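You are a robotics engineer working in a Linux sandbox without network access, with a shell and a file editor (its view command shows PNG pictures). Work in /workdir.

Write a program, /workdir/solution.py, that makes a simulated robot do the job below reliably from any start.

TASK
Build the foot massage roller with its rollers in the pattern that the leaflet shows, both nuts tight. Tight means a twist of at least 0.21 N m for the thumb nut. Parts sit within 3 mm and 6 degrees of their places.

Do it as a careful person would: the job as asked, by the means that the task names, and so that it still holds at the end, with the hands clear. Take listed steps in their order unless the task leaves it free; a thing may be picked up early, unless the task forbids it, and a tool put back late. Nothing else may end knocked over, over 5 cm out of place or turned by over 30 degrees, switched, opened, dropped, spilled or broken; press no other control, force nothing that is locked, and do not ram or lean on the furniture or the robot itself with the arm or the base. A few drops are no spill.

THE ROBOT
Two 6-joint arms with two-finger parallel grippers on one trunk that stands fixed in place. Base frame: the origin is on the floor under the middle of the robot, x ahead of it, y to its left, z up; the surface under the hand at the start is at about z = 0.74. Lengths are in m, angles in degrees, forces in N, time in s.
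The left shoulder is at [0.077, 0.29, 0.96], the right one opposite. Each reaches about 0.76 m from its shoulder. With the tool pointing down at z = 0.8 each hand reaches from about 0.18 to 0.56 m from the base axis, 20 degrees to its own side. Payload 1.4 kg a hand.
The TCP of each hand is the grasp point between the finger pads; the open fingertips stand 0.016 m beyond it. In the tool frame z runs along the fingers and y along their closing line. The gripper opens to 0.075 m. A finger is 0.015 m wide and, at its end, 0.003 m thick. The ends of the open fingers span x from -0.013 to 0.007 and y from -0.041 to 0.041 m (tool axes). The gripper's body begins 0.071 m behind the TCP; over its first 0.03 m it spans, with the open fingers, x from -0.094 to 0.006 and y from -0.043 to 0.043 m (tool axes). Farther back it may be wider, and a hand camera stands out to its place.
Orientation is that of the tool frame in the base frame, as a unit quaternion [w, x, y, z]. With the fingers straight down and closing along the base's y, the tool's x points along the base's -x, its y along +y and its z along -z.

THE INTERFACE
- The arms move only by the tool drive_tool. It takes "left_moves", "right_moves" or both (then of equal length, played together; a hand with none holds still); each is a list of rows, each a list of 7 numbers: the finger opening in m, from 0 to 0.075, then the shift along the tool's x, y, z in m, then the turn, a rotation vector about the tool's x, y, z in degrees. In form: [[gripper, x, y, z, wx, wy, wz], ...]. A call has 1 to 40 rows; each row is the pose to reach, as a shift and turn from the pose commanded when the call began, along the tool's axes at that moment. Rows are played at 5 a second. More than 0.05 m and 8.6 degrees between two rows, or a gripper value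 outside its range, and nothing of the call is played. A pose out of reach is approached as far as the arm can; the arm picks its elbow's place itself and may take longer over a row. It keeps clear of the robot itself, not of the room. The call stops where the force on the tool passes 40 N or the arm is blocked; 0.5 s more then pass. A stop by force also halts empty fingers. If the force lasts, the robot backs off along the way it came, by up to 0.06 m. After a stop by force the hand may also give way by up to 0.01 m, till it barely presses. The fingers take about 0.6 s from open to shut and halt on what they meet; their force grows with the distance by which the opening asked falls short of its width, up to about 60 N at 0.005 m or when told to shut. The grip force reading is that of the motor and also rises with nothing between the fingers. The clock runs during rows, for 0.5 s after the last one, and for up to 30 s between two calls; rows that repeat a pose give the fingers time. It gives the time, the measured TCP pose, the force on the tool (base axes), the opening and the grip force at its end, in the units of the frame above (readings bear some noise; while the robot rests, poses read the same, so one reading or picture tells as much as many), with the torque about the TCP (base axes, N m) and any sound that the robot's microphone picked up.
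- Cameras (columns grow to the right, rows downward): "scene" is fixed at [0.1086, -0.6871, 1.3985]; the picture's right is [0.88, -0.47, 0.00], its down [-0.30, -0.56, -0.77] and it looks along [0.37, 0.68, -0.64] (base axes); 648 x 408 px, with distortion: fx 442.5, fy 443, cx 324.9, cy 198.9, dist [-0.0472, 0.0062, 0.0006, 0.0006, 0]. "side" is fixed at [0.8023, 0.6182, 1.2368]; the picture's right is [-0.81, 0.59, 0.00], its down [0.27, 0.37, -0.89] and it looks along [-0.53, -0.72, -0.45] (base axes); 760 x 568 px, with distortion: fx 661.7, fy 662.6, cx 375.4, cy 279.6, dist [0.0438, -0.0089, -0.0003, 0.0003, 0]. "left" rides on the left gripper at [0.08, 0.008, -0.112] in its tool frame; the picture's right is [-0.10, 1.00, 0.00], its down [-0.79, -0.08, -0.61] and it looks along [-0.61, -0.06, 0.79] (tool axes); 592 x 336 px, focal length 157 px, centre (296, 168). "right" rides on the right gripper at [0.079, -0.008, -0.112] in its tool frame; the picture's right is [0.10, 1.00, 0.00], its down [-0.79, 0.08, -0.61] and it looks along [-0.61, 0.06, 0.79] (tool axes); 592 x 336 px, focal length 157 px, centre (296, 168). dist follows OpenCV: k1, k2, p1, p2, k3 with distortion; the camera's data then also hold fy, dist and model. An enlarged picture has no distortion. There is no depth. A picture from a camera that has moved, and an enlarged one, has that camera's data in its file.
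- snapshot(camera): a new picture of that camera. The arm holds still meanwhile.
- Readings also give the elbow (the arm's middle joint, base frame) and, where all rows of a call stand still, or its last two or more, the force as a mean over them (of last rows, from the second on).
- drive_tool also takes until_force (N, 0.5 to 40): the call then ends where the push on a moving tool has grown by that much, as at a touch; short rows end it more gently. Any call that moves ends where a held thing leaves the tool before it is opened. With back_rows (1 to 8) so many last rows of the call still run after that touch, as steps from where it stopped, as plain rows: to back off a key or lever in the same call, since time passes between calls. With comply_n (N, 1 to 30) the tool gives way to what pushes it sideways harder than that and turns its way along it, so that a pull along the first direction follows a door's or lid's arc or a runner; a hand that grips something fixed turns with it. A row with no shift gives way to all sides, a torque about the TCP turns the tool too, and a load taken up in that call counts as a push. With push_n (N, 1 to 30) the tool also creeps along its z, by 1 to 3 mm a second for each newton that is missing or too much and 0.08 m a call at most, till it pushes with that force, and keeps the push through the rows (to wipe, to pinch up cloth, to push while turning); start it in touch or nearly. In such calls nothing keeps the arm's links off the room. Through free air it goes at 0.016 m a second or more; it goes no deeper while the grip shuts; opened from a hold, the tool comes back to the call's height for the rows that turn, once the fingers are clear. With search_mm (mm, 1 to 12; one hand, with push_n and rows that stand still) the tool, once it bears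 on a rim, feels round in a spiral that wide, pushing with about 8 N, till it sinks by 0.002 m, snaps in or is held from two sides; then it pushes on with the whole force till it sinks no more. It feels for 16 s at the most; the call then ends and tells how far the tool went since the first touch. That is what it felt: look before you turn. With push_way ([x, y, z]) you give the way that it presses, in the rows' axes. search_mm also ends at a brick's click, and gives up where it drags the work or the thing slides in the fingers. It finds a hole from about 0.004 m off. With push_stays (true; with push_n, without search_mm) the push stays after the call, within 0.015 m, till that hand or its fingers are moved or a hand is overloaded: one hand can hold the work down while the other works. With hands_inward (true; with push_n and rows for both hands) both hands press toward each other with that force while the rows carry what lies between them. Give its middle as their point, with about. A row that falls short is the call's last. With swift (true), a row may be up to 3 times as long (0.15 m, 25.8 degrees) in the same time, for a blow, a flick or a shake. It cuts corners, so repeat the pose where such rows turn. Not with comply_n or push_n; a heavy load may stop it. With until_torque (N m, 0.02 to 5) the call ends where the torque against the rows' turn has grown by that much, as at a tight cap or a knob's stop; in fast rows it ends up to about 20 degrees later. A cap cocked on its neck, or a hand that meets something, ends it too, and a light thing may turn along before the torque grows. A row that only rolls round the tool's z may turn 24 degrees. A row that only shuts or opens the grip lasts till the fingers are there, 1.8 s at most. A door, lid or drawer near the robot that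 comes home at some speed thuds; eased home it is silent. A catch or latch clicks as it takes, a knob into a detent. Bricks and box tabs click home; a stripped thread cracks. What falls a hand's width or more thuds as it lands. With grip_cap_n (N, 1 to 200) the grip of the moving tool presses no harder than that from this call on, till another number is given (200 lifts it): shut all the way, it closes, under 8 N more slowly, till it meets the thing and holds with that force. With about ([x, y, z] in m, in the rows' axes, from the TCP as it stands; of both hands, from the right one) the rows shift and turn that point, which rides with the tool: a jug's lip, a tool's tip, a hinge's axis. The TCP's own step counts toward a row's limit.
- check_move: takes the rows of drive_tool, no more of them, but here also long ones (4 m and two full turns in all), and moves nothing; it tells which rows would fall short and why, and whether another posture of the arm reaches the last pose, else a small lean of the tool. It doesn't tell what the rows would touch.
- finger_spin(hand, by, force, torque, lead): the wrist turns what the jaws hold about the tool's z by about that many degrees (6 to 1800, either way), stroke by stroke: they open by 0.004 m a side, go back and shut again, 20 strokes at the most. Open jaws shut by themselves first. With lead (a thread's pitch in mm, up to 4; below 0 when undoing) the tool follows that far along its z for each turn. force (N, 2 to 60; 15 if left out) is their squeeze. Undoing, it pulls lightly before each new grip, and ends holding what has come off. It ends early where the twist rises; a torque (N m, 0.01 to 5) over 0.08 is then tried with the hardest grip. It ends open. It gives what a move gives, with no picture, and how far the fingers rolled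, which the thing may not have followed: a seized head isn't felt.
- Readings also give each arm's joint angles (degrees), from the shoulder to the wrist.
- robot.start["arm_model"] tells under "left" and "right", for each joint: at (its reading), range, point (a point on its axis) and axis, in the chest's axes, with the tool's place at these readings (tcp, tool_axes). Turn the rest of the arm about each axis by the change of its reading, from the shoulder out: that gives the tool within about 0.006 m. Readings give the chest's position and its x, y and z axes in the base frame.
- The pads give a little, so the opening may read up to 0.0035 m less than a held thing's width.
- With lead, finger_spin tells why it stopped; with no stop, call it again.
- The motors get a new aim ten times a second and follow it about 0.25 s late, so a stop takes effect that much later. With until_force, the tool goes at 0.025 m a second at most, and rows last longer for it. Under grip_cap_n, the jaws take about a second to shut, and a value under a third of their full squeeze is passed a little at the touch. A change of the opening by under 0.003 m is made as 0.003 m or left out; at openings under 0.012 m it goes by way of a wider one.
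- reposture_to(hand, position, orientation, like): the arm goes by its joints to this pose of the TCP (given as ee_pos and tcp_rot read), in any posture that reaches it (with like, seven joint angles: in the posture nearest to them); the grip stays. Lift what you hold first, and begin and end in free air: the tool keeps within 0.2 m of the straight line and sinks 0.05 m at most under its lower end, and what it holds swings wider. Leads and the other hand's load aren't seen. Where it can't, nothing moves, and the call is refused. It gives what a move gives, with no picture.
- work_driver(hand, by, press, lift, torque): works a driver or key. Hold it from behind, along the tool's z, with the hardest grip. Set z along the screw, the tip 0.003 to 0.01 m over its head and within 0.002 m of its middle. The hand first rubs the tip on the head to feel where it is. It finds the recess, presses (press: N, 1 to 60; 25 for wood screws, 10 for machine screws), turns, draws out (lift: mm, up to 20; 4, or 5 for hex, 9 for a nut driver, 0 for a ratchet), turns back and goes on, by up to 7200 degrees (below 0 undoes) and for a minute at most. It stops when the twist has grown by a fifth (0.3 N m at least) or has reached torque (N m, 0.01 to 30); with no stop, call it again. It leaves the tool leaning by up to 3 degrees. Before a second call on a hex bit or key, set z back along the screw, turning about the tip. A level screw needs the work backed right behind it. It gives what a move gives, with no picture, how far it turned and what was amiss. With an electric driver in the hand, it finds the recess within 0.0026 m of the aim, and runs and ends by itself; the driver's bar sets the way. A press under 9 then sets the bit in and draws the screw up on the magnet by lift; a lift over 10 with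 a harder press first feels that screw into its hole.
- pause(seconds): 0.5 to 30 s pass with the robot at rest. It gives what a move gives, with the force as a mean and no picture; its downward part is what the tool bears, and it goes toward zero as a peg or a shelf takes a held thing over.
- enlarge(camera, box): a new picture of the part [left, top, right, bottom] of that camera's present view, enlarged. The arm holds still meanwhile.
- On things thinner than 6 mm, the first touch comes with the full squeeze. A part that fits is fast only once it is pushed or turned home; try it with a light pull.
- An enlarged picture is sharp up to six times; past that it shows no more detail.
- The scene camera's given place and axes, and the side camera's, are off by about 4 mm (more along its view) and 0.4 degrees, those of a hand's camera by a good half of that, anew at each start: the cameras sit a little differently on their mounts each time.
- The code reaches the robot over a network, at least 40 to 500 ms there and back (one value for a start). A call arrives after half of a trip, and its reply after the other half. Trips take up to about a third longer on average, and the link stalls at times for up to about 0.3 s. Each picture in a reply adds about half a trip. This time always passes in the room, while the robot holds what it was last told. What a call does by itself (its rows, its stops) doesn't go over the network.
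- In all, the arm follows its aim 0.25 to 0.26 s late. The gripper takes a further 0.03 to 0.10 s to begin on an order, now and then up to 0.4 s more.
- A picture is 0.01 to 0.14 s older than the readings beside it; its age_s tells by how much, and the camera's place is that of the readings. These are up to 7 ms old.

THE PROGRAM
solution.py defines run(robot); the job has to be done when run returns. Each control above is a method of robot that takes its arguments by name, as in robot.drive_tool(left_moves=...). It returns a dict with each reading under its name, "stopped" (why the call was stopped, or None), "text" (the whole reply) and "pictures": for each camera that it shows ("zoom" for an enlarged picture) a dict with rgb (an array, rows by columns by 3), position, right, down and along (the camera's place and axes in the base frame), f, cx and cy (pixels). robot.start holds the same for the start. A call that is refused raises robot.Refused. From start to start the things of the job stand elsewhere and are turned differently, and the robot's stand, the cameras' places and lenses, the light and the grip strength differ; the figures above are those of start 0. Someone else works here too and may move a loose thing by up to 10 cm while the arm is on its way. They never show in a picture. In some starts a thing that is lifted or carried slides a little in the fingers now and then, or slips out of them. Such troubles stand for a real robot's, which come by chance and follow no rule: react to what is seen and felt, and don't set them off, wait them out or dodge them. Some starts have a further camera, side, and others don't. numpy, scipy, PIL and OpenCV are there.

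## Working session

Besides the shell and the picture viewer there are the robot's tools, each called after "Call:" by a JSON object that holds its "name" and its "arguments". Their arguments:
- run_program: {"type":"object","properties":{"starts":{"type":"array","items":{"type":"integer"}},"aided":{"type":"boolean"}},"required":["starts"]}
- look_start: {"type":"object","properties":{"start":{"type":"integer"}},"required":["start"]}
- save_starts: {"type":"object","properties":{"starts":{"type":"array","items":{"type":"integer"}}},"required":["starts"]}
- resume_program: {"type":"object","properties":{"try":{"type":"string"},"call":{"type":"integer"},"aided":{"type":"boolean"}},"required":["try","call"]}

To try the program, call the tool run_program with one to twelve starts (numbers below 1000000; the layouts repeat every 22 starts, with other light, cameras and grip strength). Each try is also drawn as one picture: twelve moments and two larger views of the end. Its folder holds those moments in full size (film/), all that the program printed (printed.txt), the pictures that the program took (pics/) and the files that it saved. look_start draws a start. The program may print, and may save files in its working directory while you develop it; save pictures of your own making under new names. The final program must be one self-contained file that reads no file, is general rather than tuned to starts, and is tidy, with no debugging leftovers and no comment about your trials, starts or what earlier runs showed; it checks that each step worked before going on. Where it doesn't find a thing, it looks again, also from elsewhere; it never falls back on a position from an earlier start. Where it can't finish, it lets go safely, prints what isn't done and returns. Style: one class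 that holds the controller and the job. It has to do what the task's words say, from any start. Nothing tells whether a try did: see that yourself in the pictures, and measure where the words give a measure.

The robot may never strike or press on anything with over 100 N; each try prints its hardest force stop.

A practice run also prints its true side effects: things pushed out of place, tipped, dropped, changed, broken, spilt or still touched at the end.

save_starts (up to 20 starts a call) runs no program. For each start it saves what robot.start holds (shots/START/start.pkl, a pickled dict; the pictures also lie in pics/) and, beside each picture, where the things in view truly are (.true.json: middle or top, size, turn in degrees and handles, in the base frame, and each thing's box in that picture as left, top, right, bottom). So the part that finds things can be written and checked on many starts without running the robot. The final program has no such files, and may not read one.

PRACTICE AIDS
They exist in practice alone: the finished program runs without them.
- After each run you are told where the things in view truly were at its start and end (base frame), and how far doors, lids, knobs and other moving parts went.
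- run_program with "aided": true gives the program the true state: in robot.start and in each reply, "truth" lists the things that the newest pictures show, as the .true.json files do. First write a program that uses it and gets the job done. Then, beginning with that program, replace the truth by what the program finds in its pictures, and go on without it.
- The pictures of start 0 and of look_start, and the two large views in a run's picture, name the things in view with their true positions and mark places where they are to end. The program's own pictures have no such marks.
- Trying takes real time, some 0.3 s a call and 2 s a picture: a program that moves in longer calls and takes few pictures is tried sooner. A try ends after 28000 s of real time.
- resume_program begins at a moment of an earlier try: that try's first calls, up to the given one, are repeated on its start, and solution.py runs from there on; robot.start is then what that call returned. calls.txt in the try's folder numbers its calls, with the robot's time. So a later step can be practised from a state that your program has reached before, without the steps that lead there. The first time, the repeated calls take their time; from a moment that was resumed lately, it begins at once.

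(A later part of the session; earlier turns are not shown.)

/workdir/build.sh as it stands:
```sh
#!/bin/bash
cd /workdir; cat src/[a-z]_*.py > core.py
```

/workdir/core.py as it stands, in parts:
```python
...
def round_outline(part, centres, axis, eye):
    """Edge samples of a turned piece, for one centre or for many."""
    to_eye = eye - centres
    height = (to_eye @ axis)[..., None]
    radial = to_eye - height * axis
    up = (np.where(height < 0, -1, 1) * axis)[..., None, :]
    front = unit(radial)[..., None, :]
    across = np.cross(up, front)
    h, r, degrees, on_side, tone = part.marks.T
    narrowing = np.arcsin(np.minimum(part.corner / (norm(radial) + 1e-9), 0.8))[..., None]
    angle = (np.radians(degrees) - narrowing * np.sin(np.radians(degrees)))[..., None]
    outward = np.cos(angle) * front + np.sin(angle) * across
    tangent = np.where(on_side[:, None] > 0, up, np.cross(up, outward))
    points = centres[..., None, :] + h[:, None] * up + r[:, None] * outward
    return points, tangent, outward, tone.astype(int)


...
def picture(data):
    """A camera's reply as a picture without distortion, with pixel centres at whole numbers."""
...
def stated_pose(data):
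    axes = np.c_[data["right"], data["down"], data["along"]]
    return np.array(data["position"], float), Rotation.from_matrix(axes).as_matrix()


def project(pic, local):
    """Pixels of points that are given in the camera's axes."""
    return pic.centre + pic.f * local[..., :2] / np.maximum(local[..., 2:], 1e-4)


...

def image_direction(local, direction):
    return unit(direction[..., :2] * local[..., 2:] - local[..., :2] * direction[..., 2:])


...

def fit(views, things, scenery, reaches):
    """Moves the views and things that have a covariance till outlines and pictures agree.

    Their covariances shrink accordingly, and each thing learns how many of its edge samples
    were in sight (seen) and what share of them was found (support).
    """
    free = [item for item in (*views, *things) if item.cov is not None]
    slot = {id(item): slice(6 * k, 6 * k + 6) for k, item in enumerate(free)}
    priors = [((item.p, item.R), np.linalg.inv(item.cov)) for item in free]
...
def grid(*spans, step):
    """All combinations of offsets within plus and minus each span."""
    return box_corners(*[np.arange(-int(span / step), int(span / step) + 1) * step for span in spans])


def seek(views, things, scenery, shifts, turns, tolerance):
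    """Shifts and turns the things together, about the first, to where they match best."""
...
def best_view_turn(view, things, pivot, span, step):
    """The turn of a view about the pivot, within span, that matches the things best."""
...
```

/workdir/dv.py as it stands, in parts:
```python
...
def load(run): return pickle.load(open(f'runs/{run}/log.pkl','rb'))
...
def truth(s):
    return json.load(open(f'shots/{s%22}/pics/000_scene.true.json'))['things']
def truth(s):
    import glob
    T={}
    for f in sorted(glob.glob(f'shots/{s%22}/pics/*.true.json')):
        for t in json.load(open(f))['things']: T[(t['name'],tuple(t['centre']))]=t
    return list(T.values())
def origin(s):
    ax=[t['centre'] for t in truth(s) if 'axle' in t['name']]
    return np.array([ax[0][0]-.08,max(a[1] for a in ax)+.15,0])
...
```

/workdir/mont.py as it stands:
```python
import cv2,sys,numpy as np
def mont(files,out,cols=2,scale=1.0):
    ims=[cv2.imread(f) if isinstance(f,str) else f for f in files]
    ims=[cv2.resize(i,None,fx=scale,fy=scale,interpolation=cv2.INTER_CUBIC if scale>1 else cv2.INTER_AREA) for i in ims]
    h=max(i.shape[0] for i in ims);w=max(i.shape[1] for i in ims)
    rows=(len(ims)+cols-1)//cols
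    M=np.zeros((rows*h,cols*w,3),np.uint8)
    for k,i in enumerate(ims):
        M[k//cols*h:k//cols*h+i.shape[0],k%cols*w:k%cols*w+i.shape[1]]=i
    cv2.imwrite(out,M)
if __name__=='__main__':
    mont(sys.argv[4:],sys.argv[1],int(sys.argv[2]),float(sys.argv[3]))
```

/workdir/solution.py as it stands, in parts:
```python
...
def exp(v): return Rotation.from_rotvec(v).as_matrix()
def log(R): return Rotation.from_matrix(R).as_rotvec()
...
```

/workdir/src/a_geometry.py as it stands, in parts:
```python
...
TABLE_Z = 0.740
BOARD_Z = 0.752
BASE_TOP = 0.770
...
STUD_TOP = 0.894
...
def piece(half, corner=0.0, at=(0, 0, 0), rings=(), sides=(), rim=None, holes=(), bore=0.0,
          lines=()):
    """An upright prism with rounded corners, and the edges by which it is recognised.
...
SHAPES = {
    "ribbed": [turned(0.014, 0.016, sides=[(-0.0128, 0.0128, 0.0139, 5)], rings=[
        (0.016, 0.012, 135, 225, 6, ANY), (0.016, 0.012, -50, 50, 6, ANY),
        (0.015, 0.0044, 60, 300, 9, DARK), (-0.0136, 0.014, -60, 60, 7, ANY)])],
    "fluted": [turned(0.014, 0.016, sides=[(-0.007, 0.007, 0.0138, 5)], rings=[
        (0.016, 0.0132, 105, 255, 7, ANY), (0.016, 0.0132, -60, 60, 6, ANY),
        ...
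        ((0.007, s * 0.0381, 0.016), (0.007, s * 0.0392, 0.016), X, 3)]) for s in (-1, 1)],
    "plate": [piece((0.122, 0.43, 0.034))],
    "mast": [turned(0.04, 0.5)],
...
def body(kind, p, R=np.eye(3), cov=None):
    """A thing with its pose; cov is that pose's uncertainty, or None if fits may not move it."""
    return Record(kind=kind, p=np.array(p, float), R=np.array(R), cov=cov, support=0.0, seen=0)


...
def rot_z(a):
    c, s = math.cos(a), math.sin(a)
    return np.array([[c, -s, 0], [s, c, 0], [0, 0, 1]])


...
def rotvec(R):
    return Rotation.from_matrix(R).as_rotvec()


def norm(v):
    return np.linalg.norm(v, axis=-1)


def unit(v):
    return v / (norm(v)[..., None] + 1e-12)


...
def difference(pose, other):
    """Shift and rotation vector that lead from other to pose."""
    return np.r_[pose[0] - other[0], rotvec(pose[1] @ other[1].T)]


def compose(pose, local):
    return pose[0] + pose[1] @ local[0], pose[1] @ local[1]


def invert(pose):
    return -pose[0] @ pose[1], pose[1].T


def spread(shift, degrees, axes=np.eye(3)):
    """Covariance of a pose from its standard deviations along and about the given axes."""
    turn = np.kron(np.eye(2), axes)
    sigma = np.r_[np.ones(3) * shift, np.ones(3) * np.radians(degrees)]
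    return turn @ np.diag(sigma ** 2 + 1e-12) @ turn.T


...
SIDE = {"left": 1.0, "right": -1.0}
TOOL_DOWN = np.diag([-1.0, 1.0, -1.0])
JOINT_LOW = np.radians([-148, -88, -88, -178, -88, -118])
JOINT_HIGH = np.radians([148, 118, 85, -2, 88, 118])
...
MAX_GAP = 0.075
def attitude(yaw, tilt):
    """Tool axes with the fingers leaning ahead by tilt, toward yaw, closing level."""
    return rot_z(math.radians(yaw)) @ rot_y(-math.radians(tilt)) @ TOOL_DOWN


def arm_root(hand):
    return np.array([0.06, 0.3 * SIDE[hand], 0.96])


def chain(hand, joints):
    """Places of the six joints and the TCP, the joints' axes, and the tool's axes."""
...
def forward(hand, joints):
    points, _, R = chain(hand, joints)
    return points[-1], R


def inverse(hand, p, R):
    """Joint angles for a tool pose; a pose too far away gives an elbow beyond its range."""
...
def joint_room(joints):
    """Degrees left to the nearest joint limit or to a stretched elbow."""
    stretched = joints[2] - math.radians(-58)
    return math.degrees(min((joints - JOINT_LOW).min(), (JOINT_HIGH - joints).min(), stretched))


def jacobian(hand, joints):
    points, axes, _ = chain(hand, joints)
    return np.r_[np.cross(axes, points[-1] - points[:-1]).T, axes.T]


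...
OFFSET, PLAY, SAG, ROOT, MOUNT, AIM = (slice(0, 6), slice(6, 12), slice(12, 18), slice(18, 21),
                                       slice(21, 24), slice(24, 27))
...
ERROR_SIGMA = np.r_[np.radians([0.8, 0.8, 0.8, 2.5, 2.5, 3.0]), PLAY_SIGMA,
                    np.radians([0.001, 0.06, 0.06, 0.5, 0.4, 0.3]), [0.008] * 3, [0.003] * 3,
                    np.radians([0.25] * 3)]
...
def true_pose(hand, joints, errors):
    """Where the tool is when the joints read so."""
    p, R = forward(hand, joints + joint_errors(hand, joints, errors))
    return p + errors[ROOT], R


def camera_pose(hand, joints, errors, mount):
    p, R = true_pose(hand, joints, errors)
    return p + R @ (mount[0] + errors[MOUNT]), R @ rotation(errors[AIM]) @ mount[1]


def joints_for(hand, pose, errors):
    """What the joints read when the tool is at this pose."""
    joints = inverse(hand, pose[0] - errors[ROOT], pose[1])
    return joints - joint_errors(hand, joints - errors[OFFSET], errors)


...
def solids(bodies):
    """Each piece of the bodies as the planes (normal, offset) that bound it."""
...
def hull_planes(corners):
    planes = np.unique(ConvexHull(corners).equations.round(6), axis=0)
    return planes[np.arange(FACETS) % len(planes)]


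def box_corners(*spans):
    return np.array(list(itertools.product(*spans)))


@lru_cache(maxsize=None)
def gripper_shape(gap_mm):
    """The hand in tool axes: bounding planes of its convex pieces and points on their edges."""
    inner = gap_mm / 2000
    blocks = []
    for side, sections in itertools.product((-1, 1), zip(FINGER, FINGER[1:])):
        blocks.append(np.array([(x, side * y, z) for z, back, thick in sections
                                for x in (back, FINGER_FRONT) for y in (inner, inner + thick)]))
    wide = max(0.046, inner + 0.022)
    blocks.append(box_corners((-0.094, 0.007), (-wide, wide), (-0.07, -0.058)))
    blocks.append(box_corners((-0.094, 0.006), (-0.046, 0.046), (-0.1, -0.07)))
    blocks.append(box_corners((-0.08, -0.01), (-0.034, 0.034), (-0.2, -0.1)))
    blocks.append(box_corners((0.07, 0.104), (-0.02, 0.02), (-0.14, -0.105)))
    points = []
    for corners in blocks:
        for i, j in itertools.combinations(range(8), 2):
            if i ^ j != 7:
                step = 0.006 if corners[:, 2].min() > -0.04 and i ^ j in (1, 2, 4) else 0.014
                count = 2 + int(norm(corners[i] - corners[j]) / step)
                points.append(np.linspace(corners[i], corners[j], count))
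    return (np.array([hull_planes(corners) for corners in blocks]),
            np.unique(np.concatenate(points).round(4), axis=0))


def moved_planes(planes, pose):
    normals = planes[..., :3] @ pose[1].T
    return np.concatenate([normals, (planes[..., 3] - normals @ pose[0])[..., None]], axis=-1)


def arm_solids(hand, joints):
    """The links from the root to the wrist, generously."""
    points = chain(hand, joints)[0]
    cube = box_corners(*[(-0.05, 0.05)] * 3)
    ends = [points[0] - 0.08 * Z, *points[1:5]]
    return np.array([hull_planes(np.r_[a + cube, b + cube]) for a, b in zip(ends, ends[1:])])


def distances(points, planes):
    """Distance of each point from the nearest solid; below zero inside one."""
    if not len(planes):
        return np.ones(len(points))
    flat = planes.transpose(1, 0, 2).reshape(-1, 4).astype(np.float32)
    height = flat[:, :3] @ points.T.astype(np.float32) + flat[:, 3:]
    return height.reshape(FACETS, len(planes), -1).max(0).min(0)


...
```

```bash
cd /workdir && cat > tmp/t2.py <<'E'
from dv import *
L=load('005_start3');h='left'
def rd(r): return np.array(r[h+'_ee_pos']),Rotation.from_quat(r[h+'_tcp_rot'],scalar_first=True).as_matrix()
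j0=None
for l in L[94:150]:
    if l['name']=='drive_tool':
        c=inverse(h,*l['cmd'][h]);q=inverse(h,*rd(l['r']))
        if j0 is None:j0=c;p0=l['cmd'][h][0]
        print((l['cmd'][h][0]-p0)*1e3,np.degrees(c-j0)[:5],np.degrees(q-j0)[:5],((rd(l['r'])[0]-p0)*1e3).round(1))
E
./py tmp/t2.py
```

```text
[0. 0. 0.] [0. 0. 0. 0. 0.] [  0.92 -27.75  41.99 -20.08  -2.88] [-45.1  60.7  23. ]
[1.5 0.  0. ] [ 0.11  0.05  0.   -0.05 -0.02] [  0.91 -27.73  41.99 -20.09  -2.88] [-45.1  60.6  22.9]
[3. 0. 0.] [ 0.22  0.09  0.   -0.1  -0.04] [  1.09 -27.47  41.4  -19.88  -2.87] [-43.2  60.9  23.6]
[4.5 0.  0. ] [ 0.33  0.14  0.   -0.16 -0.05] [  0.95 -27.26  41.03 -19.98  -2.87] [-42.7  58.9  23.8]
[6. 0. 0.] [ 0.45  0.18  0.   -0.21 -0.07] [  0.98 -27.    40.64 -19.86  -2.88] [-41.9  58.5  23.6]
[7.5 0.  0. ] [ 0.56  0.23  0.   -0.26 -0.09] [  1.06 -26.21  39.16 -19.15  -2.9 ] [-39.9  57.4  24.4]
[9. 0. 0.] [ 0.66  0.28  0.   -0.31 -0.11] [  1.12 -25.49  37.94 -18.66  -2.92] [-38.   56.3  24.4]
[7.5 0.  0. ] [ 0.56  0.23  0.   -0.26 -0.09] [  1.09 -25.51  37.95 -18.65  -2.91] [-38.2  56.2  24.5]
[6. 0. 0.] [ 0.45  0.18  0.   -0.21 -0.07] [  1.03 -25.6   38.31 -18.75  -2.82] [-39.   56.5  23.6]
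[4.5 0.  0. ] [ 0.33  0.14  0.   -0.16 -0.05] [  1.   -25.54  38.68 -18.57  -2.84] [-40.6  57.7  21.3]
[3. 0. 0.] [ 0.22  0.09  0.   -0.1  -0.04] [  0.94 -25.6   39.31 -18.67  -2.9 ] [-42.3  58.4  18.9]
[1.5 0.  0. ] [ 0.11  0.05  0.   -0.05 -0.02] [  0.91 -25.57  40.1  -18.86  -2.9 ] [-43.9  59.5  15.1]
[0. 0. 0.] [0. 0. 0. 0. 0.] [  0.86 -25.93  40.63 -19.03  -2.89] [-45.   60.   15.4]
[-1.5  0.   0. ] [-0.11 -0.05  0.    0.05  0.02] [  0.88 -26.68  41.76 -19.41  -2.9 ] [-46.6  61.8  15.9]
[-3.  0.  0.] [-0.23 -0.09  0.    0.11  0.04] [  0.69 -27.09  42.6  -19.84  -2.88] [-48.4  61.6  15.2]
[-4.5  0.   0. ] [-0.34 -0.14  0.    0.16  0.06] [  0.55 -27.4   43.03 -19.86  -2.91] [-50.3  61.8  15.5]
[-3.  0.  0.] [-0.23 -0.09  0.    0.11  0.04] [  0.61 -27.46  43.22 -19.99  -2.92] [-50.1  62.2  15.1]
[-1.5  0.   0. ] [-0.11 -0.05  0.    0.05  0.02] [  0.6  -27.44  43.22 -20.    -2.92] [-50.1  62.1  15. ]
[0. 0. 0.] [0. 0. 0. 0. 0.] [  0.61 -27.32  42.84 -19.85  -2.88] [-49.4  61.8  15.8]
[0.  1.5 0. ] [ 0.11 -0.05  0.    0.04 -0.02] [  0.77 -27.35  42.75 -19.85  -2.85] [-48.3  62.5  16.4]
[0. 3. 0.] [ 0.23 -0.09  0.    0.08 -0.04] [  0.83 -27.35  42.78 -19.88  -2.86] [-48.   62.8  16.3]
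[0.  4.5 0. ] [ 0.34 -0.14  0.    0.12 -0.06] [  0.88 -27.35  42.81 -19.9   -2.87] [-47.7  63.1  16.2]
[0. 6. 0.] [ 0.46 -0.18  0.    0.16 -0.08] [  0.94 -27.33  42.8  -19.91  -2.89] [-47.3  63.4  16.1]
[0.  7.5 0. ] [ 0.58 -0.23  0.    0.2  -0.09] [  1.12 -27.36  42.91 -19.96  -2.82] [-46.3  64.8  15.8]
[0. 9. 0.] [ 0.69 -0.28  0.    0.24 -0.11] [  1.31 -27.67  43.33 -20.06  -2.85] [-46.1  66.6  16.2]
[0.  7.5 0. ] [ 0.58 -0.23  0.    0.2  -0.09] [  1.3  -27.69  43.43 -20.14  -2.85] [-46.2  66.5  15.9]
[0. 6. 0.] [ 0.46 -0.18  0.    0.16 -0.08] [  1.13 -27.74  43.53 -20.2   -2.83] [-47.1  65.7  15.8]
[0.  4.5 0. ] [ 0.34 -0.14  0.    0.12 -0.06] [  1.1  -27.71  43.49 -20.18  -2.83] [-47.2  65.5  15.8]
[0. 3. 0.] [ 0.23 -0.09  0.    0.08 -0.04] [  1.05 -27.71  43.49 -20.18  -2.82] [-47.5  65.2  15.8]
[0.  1.5 0. ] [ 0.11 -0.05  0.    0.04 -0.02] [  0.98 -27.58  42.63 -19.97  -2.86] [-46.3  63.3  18.7]
[0. 0. 0.] [0. 0. 0. 0. 0.] [  0.91 -27.53  42.3  -19.94  -2.85] [-46.   62.1  19.9]
[ 0.  -1.5  0. ] [-0.11  0.05  0.   -0.04  0.02] [  0.77 -27.48  41.66 -19.91  -2.97] [-45.5  59.6  22.5]
[ 0. -3.  0.] [-0.23  0.09  0.   -0.08  0.04] [  0.69 -27.46  41.6  -19.87  -2.95] [-45.9  59.1  22.6]
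[ 0.  -4.5  0. ] [-0.34  0.14  0.   -0.12  0.06] [  0.5  -27.25  41.06 -19.75  -2.81] [-45.7  57.3  23.5]
[ 0. -3.  0.] [-0.23  0.09  0.   -0.08  0.04] [  0.55 -27.45  41.38 -20.02  -2.88] [-45.6  57.4  23.6]
[ 0.  -1.5  0. ] [-0.11  0.05  0.   -0.04  0.02] [  0.59 -27.3   41.1  -19.74  -2.83] [-45.4  57.9  23.7]
[0. 0. 0.] [0. 0. 0. 0. 0.] [  0.68 -27.3   41.1  -19.75  -2.84] [-44.9  58.4  23.7]
[0.  0.  1.5] [ 0.   -0.14  0.    0.14  0.  ] [  0.71 -27.28  41.06 -19.73  -2.85] [-44.7  58.5  23.7]
[0. 0. 3.] [ 0.   -0.28  0.    0.28  0.  ] [  0.71 -27.4   41.2  -19.65  -2.9 ] [-45.4  59.   23.9]
[0.  0.  4.5] [ 0.   -0.42  0.    0.42  0.  ] [  0.67 -27.36  41.15 -19.47  -2.82] [-45.9  59.3  23.8]
[0. 0. 6.] [ 0.   -0.56  0.    0.56  0.  ] [  0.75 -27.38  40.63 -18.93  -2.84] [-45.9  60.1  26.2]
[0.  0.  7.5] [ 0.  -0.7  0.   0.7  0. ] [  0.67 -27.47  40.53 -18.74  -2.82] [-46.7  60.   27.3]
[0. 0. 9.] [ 0.   -0.83  0.    0.83  0.  ] [  0.65 -27.35  39.65 -18.11  -2.77] [-46.5  59.8  30.2]
[0.  0.  7.5] [ 0.  -0.7  0.   0.7  0. ] [  0.65 -27.37  39.68 -18.14  -2.89] [-46.6  59.6  30.3]
[0. 0. 6.] [ 0.   -0.56  0.    0.56  0.  ] [  0.68 -27.39  39.72 -18.18  -2.89] [-46.5  59.7  30.2]
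[0.  0.  4.5] [ 0.   -0.42  0.    0.42  0.  ] [  0.65 -27.32  39.9  -18.26  -2.81] [-46.7  59.8  28.9]
[0. 0. 3.] [ 0.   -0.28  0.    0.28  0.  ] [  0.66 -27.33  40.2  -18.3   -2.8 ] [-47.2  60.5  27.6]
[0.  0.  1.5] [ 0.   -0.14  0.    0.14  0.  ] [  0.74 -27.33  40.62 -18.72  -2.82] [-46.5  60.7  25.8]
[0. 0. 0.] [0. 0. 0. 0. 0.] [  0.59 -27.28  41.21 -19.14  -2.88] [-47.6  59.8  22.8]
[ 0.   0.  -1.5] [ 0.    0.14  0.   -0.14  0.  ] [  0.64 -27.25  41.29 -19.36  -2.84] [-46.8  59.7  22.3]
[ 0.  0. -3.] [ 0.    0.28  0.   -0.28  0.  ] [  0.63 -27.34  41.85 -19.83  -2.84] [-46.8  59.6  20.5]
[ 0.   0.  -4.5] [ 0.    0.42  0.   -0.42  0.  ] [  0.74 -27.36  41.96 -20.03  -2.82] [-45.8  60.   20.2]
[ 0.  0. -3.] [ 0.    0.28  0.   -0.28  0.  ] [  0.7  -27.35  41.9  -19.98  -2.81] [-46.   59.8  20.4]
[ 0.   0.  -1.5] [ 0.    0.14  0.   -0.14  0.  ] [  0.74 -27.33  41.81 -19.9   -2.81] [-45.8  60.   20.7]
[0. 0. 0.] [0. 0. 0. 0. 0.] [  0.71 -27.4   41.94 -20.01  -2.92] [-46.2  59.6  20.6]
```

```bash
cd /workdir && df -h . | tail -1; du -sh runs; cat > tmp/t2.py <<'E'
from dv import *
for s in range(22):
    o=origin(s);out=[]
    for t in truth(s):
        if 'roller' in t['name'] and 'axle' not in t['name'] and (t['tilt']!=0 or t['centre'][2]<.766):
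            c=np.array(t['centre']);d=c-o;e=np.maximum(abs(d[:2]-[-.02,0])-[.135,.33],0)
            h='left' if d[1]>0 else 'right';w=c-arm_root(h)
            out.append(f"{t['name'][0]}({d[0]:.3f},{d[1]:.3f},{c[2]:.3f}) y{t['yaw']:.0f} t{t['tilt']} gap{norm(e)*1e3-14:.0f} r{norm(w[:2]):.2f} az{math.degrees(math.atan2(w[1],w[0])):.0f}")
    print(s,o[:2],' | '.join(out))
E
./py tmp/t2.py
```

```text
/dev/vda        252G  1.7G   80G   3% /
218M	runs
0 [ 0.45 -0.07] f(-0.151,0.366,0.754) y-176 t90 gap22 r0.24 az-1 | k(0.141,0.271,0.754) y-93 t90 gap12 r0.54 az-11
1 [ 0.4  -0.02] f(-0.190,0.056,0.754) y94 t90 gap21 r0.30 az-60 | r(-0.195,0.235,0.754) y89 t90 gap26 r0.17 az-30
2 [0.45 0.08] r(-0.191,0.153,0.754) y98 t90 gap22 r0.21 az-19 | f(0.030,0.360,0.754) y171 t90 gap16 r0.44 az18 | k(0.109,0.364,0.754) y-175 t90 gap20 r0.52 az16 | r(-0.134,0.356,0.754) y7 t90 gap12 r0.29 az28 | f(-0.190,-0.054,0.754) y94 t90 gap21 r0.38 az58
3 [ 0.45 -0.07] k(0.077,0.366,0.754) y1 t90 gap22 r0.47 az-0
4 [0.4  0.03] r(-0.189,0.319,0.754) y93 t90 gap20 r0.16 az18 | k(-0.190,0.193,0.754) y93 t90 gap21 r0.17 az-27
5 [ 0.4  -0.12] f(-0.057,0.360,0.754) y1 t90 gap16 r0.29 az-12 | k(-0.178,0.303,0.754) y90 t90 gap9 r0.20 az-36
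6 [0.5  0.08] k(-0.109,0.371,0.754) y175 t90 gap27 r0.36 az25 | k(-0.187,0.157,0.754) y-104 t90 gap18 r0.26 az-14 | r(0.066,0.358,0.754) y152 t90 gap14 r0.52 az15 | f(0.137,0.319,0.754) y-86 t90 gap8 r0.59 az10
7 [ 0.4  -0.12] r(-0.190,0.238,0.754) y-87 t90 gap21 r0.24 az-51 | k(0.018,0.357,0.754) y0 t90 gap13 r0.36 az-10
8 [0.55 0.03] r(-0.178,0.040,0.754) y-94 t90 gap9 r0.39 az-36 | f(-0.183,0.112,0.754) y-86 t90 gap14 r0.35 az-27
9 [ 0.5  -0.07] r(-0.186,0.291,0.754) y-80 t90 gap17 r0.27 az-17 | k(-0.185,0.233,0.754) y-92 t90 gap16 r0.29 az-28 | r(0.009,0.354,0.754) y168 t90 gap10 r0.45 az-2 | r(0.071,0.370,0.754) y176 t90 gap26 r0.51 az0
10 [0.45 0.08] k(0.150,0.295,0.754) y-93 t90 gap21 r0.55 az8 | k(-0.024,0.362,0.754) y-7 t90 gap18 r0.39 az21 | r(-0.190,0.153,0.754) y-82 t90 gap21 r0.21 az-19
11 [ 0.5  -0.02] f(-0.177,0.255,0.754) y92 t90 gap8 r0.27 az-14 | r(-0.197,0.329,0.754) y-141 t90 gap28 r0.24 az2
12 [ 0.5  -0.12] r(0.155,0.310,0.754) y-95 t90 gap26 r0.61 az-10 | k(0.009,0.373,0.754) y172 t90 gap29 r0.45 az-6 | r(-0.190,-0.032,0.754) y-88 t90 gap21 r0.29 az31
13 [ 0.45 -0.02] k(-0.191,0.226,0.754) y-93 t90 gap22 r0.22 az-25
14 [ 0.4  -0.12] r(0.084,0.352,0.754) y1 t90 gap8 r0.43 az-9 | r(-0.199,0.147,0.754) y85 t90 gap30 r0.31 az-63
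15 [ 0.4  -0.12] f(-0.180,0.206,0.754) y82 t90 gap11 r0.27 az-53 | r(0.152,0.231,0.754) y78 t90 gap23 r0.53 az-21
16 [0.5  0.03] k(-0.193,0.088,0.754) y96 t90 gap24 r0.31 az-36
17 [ 0.4  -0.12] r(-0.179,0.048,0.754) y-89 t90 gap10 r0.41 az-67 | f(-0.180,0.235,0.754) y96 t90 gap11 r0.24 az-49 | r(-0.181,0.114,0.754) y88 t90 gap12 r0.34 az-63
18 [0.55 0.03] r(-0.183,0.270,0.754) y90 t90 gap14 r0.31 az0 | r(-0.196,0.149,0.754) y-89 t90 gap27 r0.32 az-22 | k(-0.157,0.362,0.754) y-176 t90 gap18 r0.35 az15
19 [0.45 0.03] r(-0.188,0.219,0.754) y-86 t90 gap19 r0.21 az-14 | k(0.154,0.250,0.754) y86 t90 gap25 r0.54 az-2 | f(-0.186,-0.119,0.754) y-83 t90 gap17 r0.29 az46
20 [ 0.45 -0.12] k(0.014,0.363,0.754) y2 t90 gap19 r0.41 az-8 | r(-0.186,0.275,0.754) y-84 t90 gap17 r0.25 az-35
21 [ 0.4  -0.02] r(-0.097,0.365,0.754) y179 t90 gap21 r0.25 az10 | k(-0.006,0.362,0.754) y176 t90 gap18 r0.34 az7
```

```bash
cd /workdir && python3 - <<'E'
s=open('src/a_geometry.py').read()
a=s.index("    points = []\n    for corners in blocks:");b=s.index("def moved_planes")
s=s[:a]+'''    return (np.array([hull_planes(corners) for corners in blocks]),
            np.concatenate([skin(corners, 0.007 if corners[:, 2].min() > -0.04 else 0.013)
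                            for corners in blocks]))


'''+s[b:]
s=s.replace("and points on their edges","and points on their faces")
s=s.replace('''@lru_cache''','''def skin(corners, step):
    """Points all over the faces of a block whose corners are ordered as box_corners does."""
    shares = box_corners(*[np.linspace(0, 1, 2 + int(norm(corners[7] - corners[7 - k]) / step))
                           for k in (4, 2, 1)])
    shares = shares[np.any(shares % 1 == 0, axis=1), None]
    return np.where(box_corners(*[(0, 1)] * 3), shares, 1 - shares).prod(2) @ corners


@lru_cache''')
s=s.replace('''    if not len(planes):
        return np.ones(len(points))
''','''    middle = points.mean(0)
    planes = planes[(planes @ np.r_[middle, 1]).max(1) < norm(points - middle).max() + 0.05]
    if not len(planes):
        return np.full(len(points), 0.05)
''')
s=s.replace('''    "plate":''','''    "table": [piece((1, 1, 0.02), at=(0, 0, -0.02))],
    "plate":''')
open('src/a_geometry.py','w').write(s)
E
cat > src/d_control.py <<'E'

# ---------------------------------------------------------------------------- the robot

# How far each joint trails its command for friction, and the dying swings that shake that out.
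FRICTION = np.radians([0.25, 0.9, 0.6, 0.55, 0.55, 0.45])
SWINGS = np.outer([3, -2.7, 2.4, -2.1, 1.8, -1.5, 1.2, -0.9, 0, 0], FRICTION * [1, 1, -1, 1, -1, -1])
AHEAD_BOX = [148, 0, 444, 168]
FINGER_BOX = [222, 120, 370, 204]


class Setback(Exception):
    """A step did not work out."""


class RollerBuilder:
    """Drives the arms, keeps track of the kit and assembles it."""

    def __init__(self, robot):
        self.robot = robot
        self.reading = robot.start
        self.lenses = {name: picture(data) for name, data in robot.start["pictures"].items()}
        self.stands = {}
        for name in sorted(self.lenses.keys() - SIDE.keys()):
            p, R = stated_pose(robot.start["pictures"][name])
            self.stands[name] = Record(p=p, R=R, cov=spread(0.012, 0.8))
        self.arms = {hand: Record(hand=hand, command=self.joints(hand), aim=self.joints(hand),
                                  gap=MAX_GAP, errors=np.zeros(27), cov=np.diag(ERROR_SIGMA ** 2),
                                  mount=None, looked_from=np.zeros(6), held=None, grip=None)
                     for hand in SIDE}
        self.furniture = [body("table", TABLE_Z * Z), body("plate", (0.04, 0, 0.821)),
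                          body("mast", (-0.05, 0, 1.3))]
        self.frame = self.board = self.rack = None
        self.fixture, self.loose, self.built = [], [], []

    # ------------------------------------------------------------------------ readings

    def read_pose(self, hand):
        w, *xyz = self.reading[hand + "_tcp_rot"]
        return np.array(self.reading[hand + "_ee_pos"]), Rotation.from_quat([*xyz, w]).as_matrix()

    def joints(self, hand):
        return inverse(hand, *self.read_pose(hand))

    def tool(self, arm):
        """Where the tool is."""
        return true_pose(arm.hand, self.joints(arm.hand), arm.errors)

    def aimed(self, arm):
        """Where the tool is meant to be."""
        return true_pose(arm.hand, arm.aim, arm.errors)

    def opening(self, arm):
        return self.reading[arm.hand + "_finger_gap"]

    def other(self, arm):
        return next(other for other in self.arms.values() if other is not arm)

    def limb(self, arm, links=True):
        """The solids of a hand and its arm as they stand."""
        hand = moved_planes(gripper_shape(round(self.opening(arm) * 1000))[0], self.tool(arm))
        return np.r_[hand, arm_solids(arm.hand, self.joints(arm.hand))] if links else hand

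    def everything(self, *but):
        return [thing for thing in self.furniture + self.fixture + self.loose + self.built
                if not any(thing is other for other in but)]

    def obstacles(self, arm, *but):
        return np.r_[solids(self.everything(arm.held, *but)), self.limb(self.other(arm))]

    # ------------------------------------------------------------------------ moving

    def play(self, arm, path, **options):
        """Commands one set of joint angles after another; tells why it stopped, if it did."""
        for first in range(0, len(path), 40):
            chunk = path[first:first + 40]
            back = invert(forward(arm.hand, arm.command))
            moves = [compose(back, forward(arm.hand, joints)) for joints in chunk]
            rows = [np.r_[arm.gap, p, np.degrees(rotvec(R))].tolist() for p, R in moves]
            self.reading = self.robot.drive_tool(**{arm.hand + "_moves": rows}, **options)
            if self.reading["stopped"]:
                arm.command = arm.aim = self.joints(arm.hand)
                return self.reading["stopped"]
            arm.command = chunk[-1]
        return None

    def settle(self, arm, joints):
        """Comes to rest at these joint angles, with the friction shaken out."""
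        arm.aim = joints
        self.play(arm, [*joint_path(arm.hand, [arm.command, joints])[:-1], *(joints + SWINGS)])
        arm.command = arm.command + 0.7 * (self.joints(arm.hand) - arm.command)

    def route(self, arm, goal):
        """The lowest way to the goal that keeps the hand and its load clear of everything."""
        planes, points = self.obstacles(arm), gripper_shape(round(self.opening(arm) * 1000))[1][::2]
        if arm.held:
            points = np.r_[points, arm.grip[0] + surface(arm.held.kind) @ arm.grip[1].T]
        ends = [forward(arm.hand, joints) for joints in (arm.command, goal)]
        options = []
        for height in np.arange(min(p[2] for p, _ in ends), 1.15, 0.025):
            vias = [within_range(inverse(arm.hand, np.r_[p[:2], max(p[2], height)], R))
                    for p, R in ends]
            stations = [arm.command, *vias, goal]
            poses = [true_pose(arm.hand, joints, arm.errors)
                     for joints in [arm.command, *joint_path(arm.hand, stations, 0.015, 5)]]
            room = np.array([distances(p + points @ R.T, planes).min() for p, R in poses])
            places = np.array([p[:2] for p, _ in poses])
            need = np.minimum(*[room[k] - 0.003 + 0.3 * norm(places - places[k]) for k in (0, -1)])
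            options.append(((room - np.minimum(need, 0.025)).min(), stations))
            if options[-1][0] >= 0:
                break
        return joint_path(arm.hand, max(options, key=lambda option: option[0])[1])

    def travel(self, arm, goal):
        stopped = self.play(arm, [*self.route(arm, goal), goal])
        if stopped:
            raise Setback(f"the {arm.hand} arm was stopped on its way: {stopped}")
        arm.aim = goal
        if np.abs(self.joints(arm.hand) - goal).max() > math.radians(4):
            arm.command = arm.aim = self.joints(arm.hand)
            raise Setback(f"the {arm.hand} arm fell short of its goal")

    def stand_at(self, arm, p, yaw, least_tilt=0):
        """Takes the hand to a place, tilted no more than its joints demand."""
        for tilt in range(least_tilt, 90, 3):
            joints = joints_for(arm.hand, (np.array(p), attitude(yaw, tilt)), arm.errors)
            if joint_room(joints) > 5:
                return self.travel(arm, joints)
        raise Setback(f"a place is out of the {arm.hand} hand's reach")

    def rest(self, arm):
        """Takes the hand aside, from where its camera watches the frame."""
        p = self.frame.p + [-0.15, 0.3 * SIDE[arm.hand], 0.21]
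        p[:2] = max(p[0], 0.27), np.clip(p[1], -0.37, 0.37)
        self.stand_at(arm, p, heading(self.frame.p - p), 52)

    # ------------------------------------------------------------------------ looking

    def enlarged(self, camera, box):
        return self.robot.enlarge(camera=camera, box=box)["pictures"]["zoom"]

    def view(self, camera, *regions, ahead=True):
        """New pictures by one camera: close-ups of the regions, and what is ahead of a hand."""
        arm = self.arms.get(camera)
        view = self.hand_view(arm, self.joints(camera)) if arm else Record(**vars(self.stands[camera]))
        boxes = [box_around(self.lenses[camera], view, points) for points in regions]
        boxes = [box for box in [AHEAD_BOX if arm and ahead else None, *boxes] if box]
        taken = [self.enlarged(camera, box) for box in boxes]
        if arm and taken:
            read = compose(stated_pose(taken[-1]), invert(arm.mount))
            view = self.hand_view(arm, inverse(camera, *read))
        view.camera, view.pictures = camera, [picture(data) for data in taken]
        view.cov = view.prior = view.cov + spread(0.00015, 0.015)
        view.blockers = np.concatenate([self.limb(each, each is not arm) for each in self.arms.values()])
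        return view

    def hand_view(self, arm, joints):
        """Where a hand's camera is expected; a joint that has moved has lost its known play."""
        keep = np.ones(27)
        keep[PLAY] = np.exp(-np.abs(joints - arm.looked_from) / 0.01)
        arm.looked_from, arm.errors = joints, arm.errors * keep
        arm.cov = arm.cov * np.outer(keep, keep) + np.diag((1 - keep ** 2) * ERROR_SIGMA ** 2)
        pose = camera_pose(arm.hand, joints, arm.errors, arm.mount)
        slope = np.array([difference(camera_pose(arm.hand, joints, arm.errors + nudge, arm.mount), pose)
                          for nudge in 1e-5 * np.eye(27)]).T / 1e-5
        return Record(p=pose[0], R=pose[1], cov=slope @ arm.cov @ slope.T, slope=slope)

    def learn(self, view):
        """Corrects a camera's stand or arm by where a fit has put its view."""
        arm = self.arms.get(view.camera)
        if not arm:
            self.stands[view.camera] = view
            return
        gain = arm.cov @ view.slope.T @ np.linalg.inv(view.prior)
        expected = camera_pose(arm.hand, arm.looked_from, arm.errors, arm.mount)
        arm.errors = arm.errors + gain @ difference((view.p, view.R), expected)
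        arm.cov = arm.cov - gain @ (view.prior - view.cov) @ gain.T

    def register(self, view):
        """Fits a view to the fixture, as far afield as the view is uncertain."""
        reach = 2 * math.sqrt(np.trace(view.cov[:3, :3]) + 0.1 * np.trace(view.cov[3:, 3:]))
        fit([view], self.fixture, self.everything(), narrowing(min(reach, 0.008)))
        self.learn(view)
        return view

    def find_fixture(self):
        """Finds the frame, with the board and the rack that belong to it, in the fixed cameras."""
        for _ in range(3):
            start = np.array([0.47, 0, 0])
            self.fixture = [body("frame", start + BASE_TOP * Z), body("board", start + BOARD_Z * Z),
                            body("rack", start + [0.08, -0.222, BOARD_Z + 0.015])]
            self.frame, self.board, self.rack = self.fixture
            region = box_corners((0.25, 0.65), (-0.3, 0.3), (BOARD_Z, STUD_TOP))
            views = [self.view(camera, region) for camera in self.stands]
            seek(views, self.fixture, [], grid(0.18, 0.26, 0, step=0.012),
                 [rot_z(a) for a in np.radians(range(-15, 16, 3))], 0.012)
            if seek(views, self.fixture, [], grid(0.015, 0.015, 0, step=0.003),
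                    [rot_z(a) for a in np.radians(np.arange(-3, 3.1, 0.5))], 0.005) > 0.25:
                return
        raise Setback("the base frame is not in view")

    def calibrate(self, arm):
        """Finds how the camera sits on the hand, then roughly how far the arm's readings are off."""
        data = self.enlarged(arm.hand, FINGER_BOX)
        arm.mount = p, R = compose(invert(self.read_pose(arm.hand)), stated_pose(data))
        view = Record(p=p, R=R, cov=spread(0.003, 0.25), pictures=[picture(data)], blockers=solids([]))
        tips = body("fingertips", np.zeros(3))
        seek([view], [tips], [], grid(0.006, 0.006, 0.009, step=0.001) @ R.T, [np.eye(3)], 0.001)
        view.p, tips.p = p - tips.p, np.zeros(3)
        fit([view], [tips], [], narrowing(0.0015))
        on_hand = slice(MOUNT.start, AIM.stop)
        arm.errors[on_hand] = difference((view.p, view.R), arm.mount)
        arm.cov[on_hand, on_hand] = view.cov + spread(0.0004, 0)

        view = self.view(arm.hand)
        wrist = chain(arm.hand, arm.looked_from)[0][4]
        for span, step in ((0.15, 0.025), (0.03, 0.008)):
            turn = best_view_turn(view, self.fixture, wrist, span, step)
            view.p, view.R = wrist + turn @ (view.p - wrist), turn @ view.R
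        return self.register(view)
E
python3 - <<'E'
s=open('/workdir/src/a_geometry.py').read()
s=s.replace('''def jacobian(''','''def within_range(joints):
    margin = math.radians(3)
    low = np.r_[JOINT_LOW[:2], STRETCHED, JOINT_LOW[3:]]
    return np.clip(joints, low + margin, JOINT_HIGH - margin)


def joint_path(hand, stations, step=0.035, degrees=7):
    """Evenly spaced joint angles from the first station, through the others, to the last."""
    dense = np.concatenate([np.linspace(a, b, 12) for a, b in zip(stations, stations[1:])])
    rates = np.array([jacobian(hand, a) @ (b - a) for a, b in zip(dense, dense[1:])])
    rows = np.r_[0, np.maximum(norm(rates[:, :3]) / step,
                               np.degrees(norm(rates[:, 3:])) / degrees).cumsum()]
    marks = np.linspace(0, rows[-1], 2 + int(rows[-1]))[1:]
    return np.array([np.interp(marks, rows, column) for column in dense.T]).T


def jacobian(''')
s=s.replace('''    stretched = joints[2] - math.radians(-58)
    return math.degrees(min((joints - JOINT_LOW).min(), (JOINT_HIGH - joints).min(), stretched))''','''    return math.degrees(min((joints - JOINT_LOW).min(), (JOINT_HIGH - joints).min()))''')
s=s.replace('''    low = np.r_[JOINT_LOW[:2], STRETCHED, JOINT_LOW[3:]]
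    return np.clip(joints, low + margin''','''    return np.clip(joints, JOINT_LOW + margin''')
s=s.replace("[-148, -88, -88, -178","[-148, -88, -58, -178").replace(" or to a stretched elbow","")
s=s.replace('''def arm_root(''','''def heading(direction):
    return math.degrees(math.atan2(direction[1], direction[0]))


def arm_root(''')
s=s.replace("[0.008] * 3, [0.003] * 3","[0.01] * 3, [0.003] * 3")
s=s.replace('''@lru_cache(maxsize=None)
def gripper_shape''','''@lru_cache(maxsize=None)
def surface(kind):
    """Points all over a part, in its own axes."""
    part = SHAPES[kind][0]
    points = skin(box_corners(*[(-half, half) for half in part.half]), 0.007)
    core = np.clip(points, -part.half + [part.corner, part.corner, 0],
                   part.half - [part.corner, part.corner, 0])
    return core + unit(points - core) * np.minimum(norm(points - core), part.corner)[:, None]


@lru_cache(maxsize=None)
def gripper_shape''')
open('/workdir/src/a_geometry.py','w').write(s)
s=open('/workdir/src/b_vision.py').read()
s=s.replace('''def image_direction(''','''def box_around(lens, view, points):
    """The part of a camera's picture that holds the points, or None if they are not in it."""
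    pixels = project(lens, (points - view.p) @ view.R)
    middle = (pixels.min(0) + pixels.max(0)) / 2
    half = np.maximum(np.ptp(pixels, axis=0) / 2 + 2, lens.size / 12)
    low, high = np.clip([middle - half, middle + half], 0, lens.size).astype(int)
    return [*low.tolist(), *high.tolist()] if (high - low).min() > 30 else None


def image_direction(''')
s=s.replace('''def fit(views''','''def narrowing(reach):
    """How far from the outlines a fit looks for edges, round by round."""
    return [*(reach * 0.6 ** np.arange(max(1, round(math.log(0.0006 / reach, 0.6))))), 0.0006]


def fit(views''')
s=s.replace("    narrowing = np.arcsin","    hidden = np.arcsin").replace("- narrowing * np.sin","- hidden * np.sin")
open('/workdir/src/b_vision.py','w').write(s)
E
cat > harness.py <<'E'

import pickle, time, traceback
np.set_printoptions(precision=2, suppress=True, linewidth=200)
MM = np.array([1e3] * 3 + [57.3] * 3)
class Logged:
    def __init__(s, robot):
        s._r = robot; s.Refused = robot.Refused; s.start = robot.start; s.log = [('start', {}, s.pack(robot.start))]
    def pack(s, r):
        r = {k: v for k, v in r.items() if k not in ('scene', 'side', 'left', 'right', 'zoom')}
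        r['pictures'] = {c: {**p, 'rgb': cv2.imencode('.png', p['rgb'], [cv2.IMWRITE_PNG_COMPRESSION, 1])[1]} for c, p in r.get('pictures', {}).items()}
        return r
    def __getattr__(s, name):
        def f(**k):
            try: r = getattr(s._r, name)(**k)
            except s.Refused as e:
                s.log.append((name, k, {'refused': str(e)})); raise
            s.log.append((name, k, s.pack(r))); return r
        return f
def run(robot):
    r = Logged(robot); t = time.time()
    try: main(r)
    except Exception: traceback.print_exc(); print(traceback.format_exc()[-700:])
    print('calls', len(r.log), 'real', round(time.time() - t), 'cpu', round(time.process_time()))
    for i in range(0, len(r.log), 40): pickle.dump(r.log[i:i + 40], open('log%04d.pkl' % i, 'wb'))
E
cat > x1.py <<'E'

def main(robot):
    b = RollerBuilder(robot); b.find_fixture()
    for arm in b.arms.values(): b.rest(arm)
    f = b.frame.p; b.views = V = []
    for c in b.stands:
        V.append(b.register(b.view(c, *[f + box_corners((-.22, .17), (y - .14, y + .14), (-.03, .02)) for y in (-.27, 0, .27)], f + box_corners((-.03, .03), (-.11, .11), (-.02, .13)))))
    S = []
    for arm in b.arms.values():
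        s = SIDE[arm.hand]
        for k, (x, y, yaw) in enumerate([(-.02, .02, -15), (-.06, .1, -60), (-.1, .05, 0), (-.1, .3, -10), (.03, .3, -25), (.03, .15, 10)]):
            b.stand_at(arm, f + [x, s * y, .2], s * yaw, 20 if k<2 else 0)
            b.play(arm, [arm.command])
            V.append(b.register(b.view(arm.hand)) if k else b.calibrate(arm))
            S.append((b.frame.seen, round(float(b.frame.support), 2), round(float(b.board.support), 2)))
        b.stand_at(arm, f + [.03, s * .03, .31], -s * 10, 45); b.play(arm, [arm.command])
        V.append(b.register(b.view(arm.hand)))
        b.rest(arm)
    print(S)
    return b
E
cat > mk.sh <<'E'
#!/bin/bash
cd /workdir; ./build.sh; cat core.py harness.py $1 > solution.py; python3 -m py_compile solution.py
E
chmod +x mk.sh; ./mk.sh x1.py
```

```text
(no output)
```

Call:
{"name": "run_program", "arguments": {"starts": [0,21], "aided": true}}

```text
start 0: the program ran to its end; ended at 6 s after 3 calls; force stops 0; side effects: none; picture: runs/008_start0/film.png
truly, at the start (base frame, m): roller axle middle [0.53, -0.22, 0.814], turned -90.0 degrees; roller axle middle [0.53, -0.268, 0.814], turned -90.0 degrees; roller axle middle [0.53, -0.316, 0.814], turned -90.0 degrees; roller axle middle [0.53, -0.364, 0.814], turned -90.0 degrees; ribbed roller middle [0.478, 0.2, 0.768], turned 120.0 degrees; fluted roller middle [0.299, 0.296, 0.754], turned -176.0 degrees; fluted roller middle [0.333, -0.257, 0.768], turned 62.0 degrees; ribbed roller middle [0.522, 0.054, 0.768], turned -93.0 degrees; knobbly roller middle [0.344, 0.223, 0.768], turned -3.0 degrees; knobbly roller middle [0.392, 0.073, 0.768], turned 34.0 degrees; knobbly roller middle [0.386, -0.361, 0.768], turned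 177.0 degrees; knobbly roller middle [0.591, 0.201, 0.754], turned -93.0 degrees; ribbed roller middle [0.34, 0.158, 0.768], turned -90.0 degrees; fluted roller middle [0.503, 0.247, 0.768], turned -5.0 degrees; fluted roller middle [0.45, -0.236, 0.768], turned -90.0 degrees; ribbed roller middle [0.522, 0.102, 0.768], turned -12.0 degrees
truly, at the end (base frame, m): roller axle middle [0.53, -0.22, 0.814], turned -90.0 degrees; roller axle middle [0.53, -0.268, 0.814], turned -90.0 degrees; roller axle middle [0.53, -0.316, 0.814], turned -90.0 degrees; roller axle middle [0.53, -0.364, 0.814], turned -90.0 degrees; ribbed roller middle [0.478, 0.2, 0.768], turned 120.0 degrees; fluted roller middle [0.299, 0.296, 0.754], turned -176.0 degrees; fluted roller middle [0.333, -0.257, 0.768], turned 62.0 degrees; ribbed roller middle [0.522, 0.054, 0.768], turned -93.0 degrees; knobbly roller middle [0.344, 0.223, 0.768], turned -3.0 degrees; knobbly roller middle [0.392, 0.073, 0.768], turned 34.0 degrees; knobbly roller middle [0.386, -0.361, 0.768], turned 177.0 degrees; knobbly roller middle [0.591, 0.201, 0.754], turned -93.0 degrees; ribbed roller middle [0.34, 0.158, 0.768], turned -90.0 degrees; fluted roller middle [0.503, 0.247, 0.768], turned -5.0 degrees; fluted roller middle [0.45, -0.236, 0.768], turned -90.0 degrees; ribbed roller middle [0.522, 0.102, 0.768], turned -12.0 degrees
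Traceback (most recent call last):
  File "solution.py", line 896, in run
    try: main(r)
         ~~~~^^^
  File "solution.py", line 903, in main
    for arm in b.arms.values(): b.rest(arm)
                                ~~~~~~^^^^^
  File "solution.py", line 790, in rest
    self.stand_at(arm, p, heading(self.frame.p - p), 52)
    ~~~~~~~~~~~~~^^^^^^^^^^^^^^^^^^^^^^^^^^^^^^^^^^^^^^^
  File "solution.py", line 784, in stand_at
    raise Setback(f"a place is out of the {arm.hand} hand's reach")
<run_path>.Setback: a place is out of the right hand's reach
Traceback (most recent call last):
  File "solution.py", line 896, in run
    try: main(r)
         ~~~~^^^
  File "solution.py", line 903, in main
    for arm in b.arms.values(): b.rest(arm)
                                ~~~~~~^^^^^
  File "solution.py", line 790, in rest
    self.stand_at(arm, p, heading(self.frame.p - p), 52)
    ~~~~~~~~~~~~~^^^^^^^^^^^^^^^^^^^^^^^^^^^^^^^^^^^^^^^
  File "solution.py", line 784, in stand_at
    raise Setback(f"a place is out of the {arm.hand} hand's reach")
<run_path>.Setback: a place is out of the right hand's reach

calls 4 real 5 cpu 2

start 21: the program ran to its end; ended at 64 s after 57 calls; force stops 0; side effects: none; picture: runs/008_start21/film.png
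truly, at the start (base frame, m): roller axle middle [0.48, -0.17, 0.814], turned -90.0 degrees; roller axle middle [0.48, -0.218, 0.814], turned -90.0 degrees; roller axle middle [0.48, -0.266, 0.814], turned -90.0 degrees; roller axle middle [0.48, -0.314, 0.814], turned -90.0 degrees; ribbed roller middle [0.317, 0.157, 0.768], turned 143.0 degrees; fluted roller middle [0.401, 0.176, 0.768], turned 136.0 degrees; fluted roller middle [0.381, -0.319, 0.768], turned -69.0 degrees; ribbed roller middle [0.303, 0.345, 0.754], turned 179.0 degrees; knobbly roller middle [0.394, 0.342, 0.754], turned 176.0 degrees; knobbly roller middle [0.246, 0.187, 0.768], turned 17.0 degrees; knobbly roller middle [0.343, -0.19, 0.768], turned 106.0 degrees; knobbly roller middle [0.25, 0.123, 0.768], turned 157.0 degrees; ribbed roller middle [0.488, 0.289, 0.768], turned -98.0 degrees; fluted roller middle [0.476, 0.186, 0.768], turned 151.0 degrees; fluted roller middle [0.445, -0.279, 0.768], turned -156.0 degrees; ribbed roller middle [0.409, 0.266, 0.768], turned 145.0 degrees
truly, at the end (base frame, m): roller axle middle [0.48, -0.17, 0.814], turned -90.0 degrees; roller axle middle [0.48, -0.218, 0.814], turned -90.0 degrees; roller axle middle [0.48, -0.266, 0.814], turned -90.0 degrees; roller axle middle [0.48, -0.314, 0.814], turned -90.0 degrees; ribbed roller middle [0.317, 0.157, 0.768], turned 143.0 degrees; fluted roller middle [0.401, 0.176, 0.768], turned 136.0 degrees; fluted roller middle [0.381, -0.319, 0.768], turned -69.0 degrees; ribbed roller middle [0.303, 0.345, 0.754], turned 179.0 degrees; knobbly roller middle [0.394, 0.342, 0.754], turned 176.0 degrees; knobbly roller middle [0.246, 0.187, 0.768], turned 17.0 degrees; knobbly roller middle [0.343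, -0.19, 0.768], turned 106.0 degrees; knobbly roller middle [0.25, 0.123, 0.768], turned 157.0 degrees; ribbed roller middle [0.488, 0.289, 0.768], turned -98.0 degrees; fluted roller middle [0.476, 0.186, 0.768], turned 151.0 degrees; fluted roller middle [0.445, -0.279, 0.768], turned -156.0 degrees; ribbed roller middle [0.409, 0.266, 0.768], turned 145.0 degrees
Traceback (most recent call last):
  File "solution.py", line 896, in run
    try: main(r)
         ~~~~^^^
  File "solution.py", line 917, in main
    b.rest(arm)
    ~~~~~~^^^^^
  File "solution.py", line 790, in rest
    self.stand_at(arm, p, heading(self.frame.p - p), 52)
    ~~~~~~~~~~~~~^^^^^^^^^^^^^^^^^^^^^^^^^^^^^^^^^^^^^^^
  File "solution.py", line 784, in stand_at
    raise Setback(f"a place is out of the {arm.hand} hand's reach")
<run_path>.Setback: a place is out of the right hand's reach
Traceback (most recent call last):
  File "solution.py", line 896, in run
    try: main(r)
         ~~~~^^^
  File "solution.py", line 917, in main
    b.rest(arm)
    ~~~~~~^^^^^
  File "solution.py", line 790, in rest
    self.stand_at(arm, p, heading(self.frame.p - p), 52)
    ~~~~~~~~~~~~~^^^^^^^^^^^^^^^^^^^^^^^^^^^^^^^^^^^^^^^
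  File "solution.py", line 784, in stand_at
    raise Setback(f"a place is out of the {arm.hand} hand's reach")
<run_path>.Setback: a place is out of the right hand's reach

calls 58 real 52 cpu 5
```

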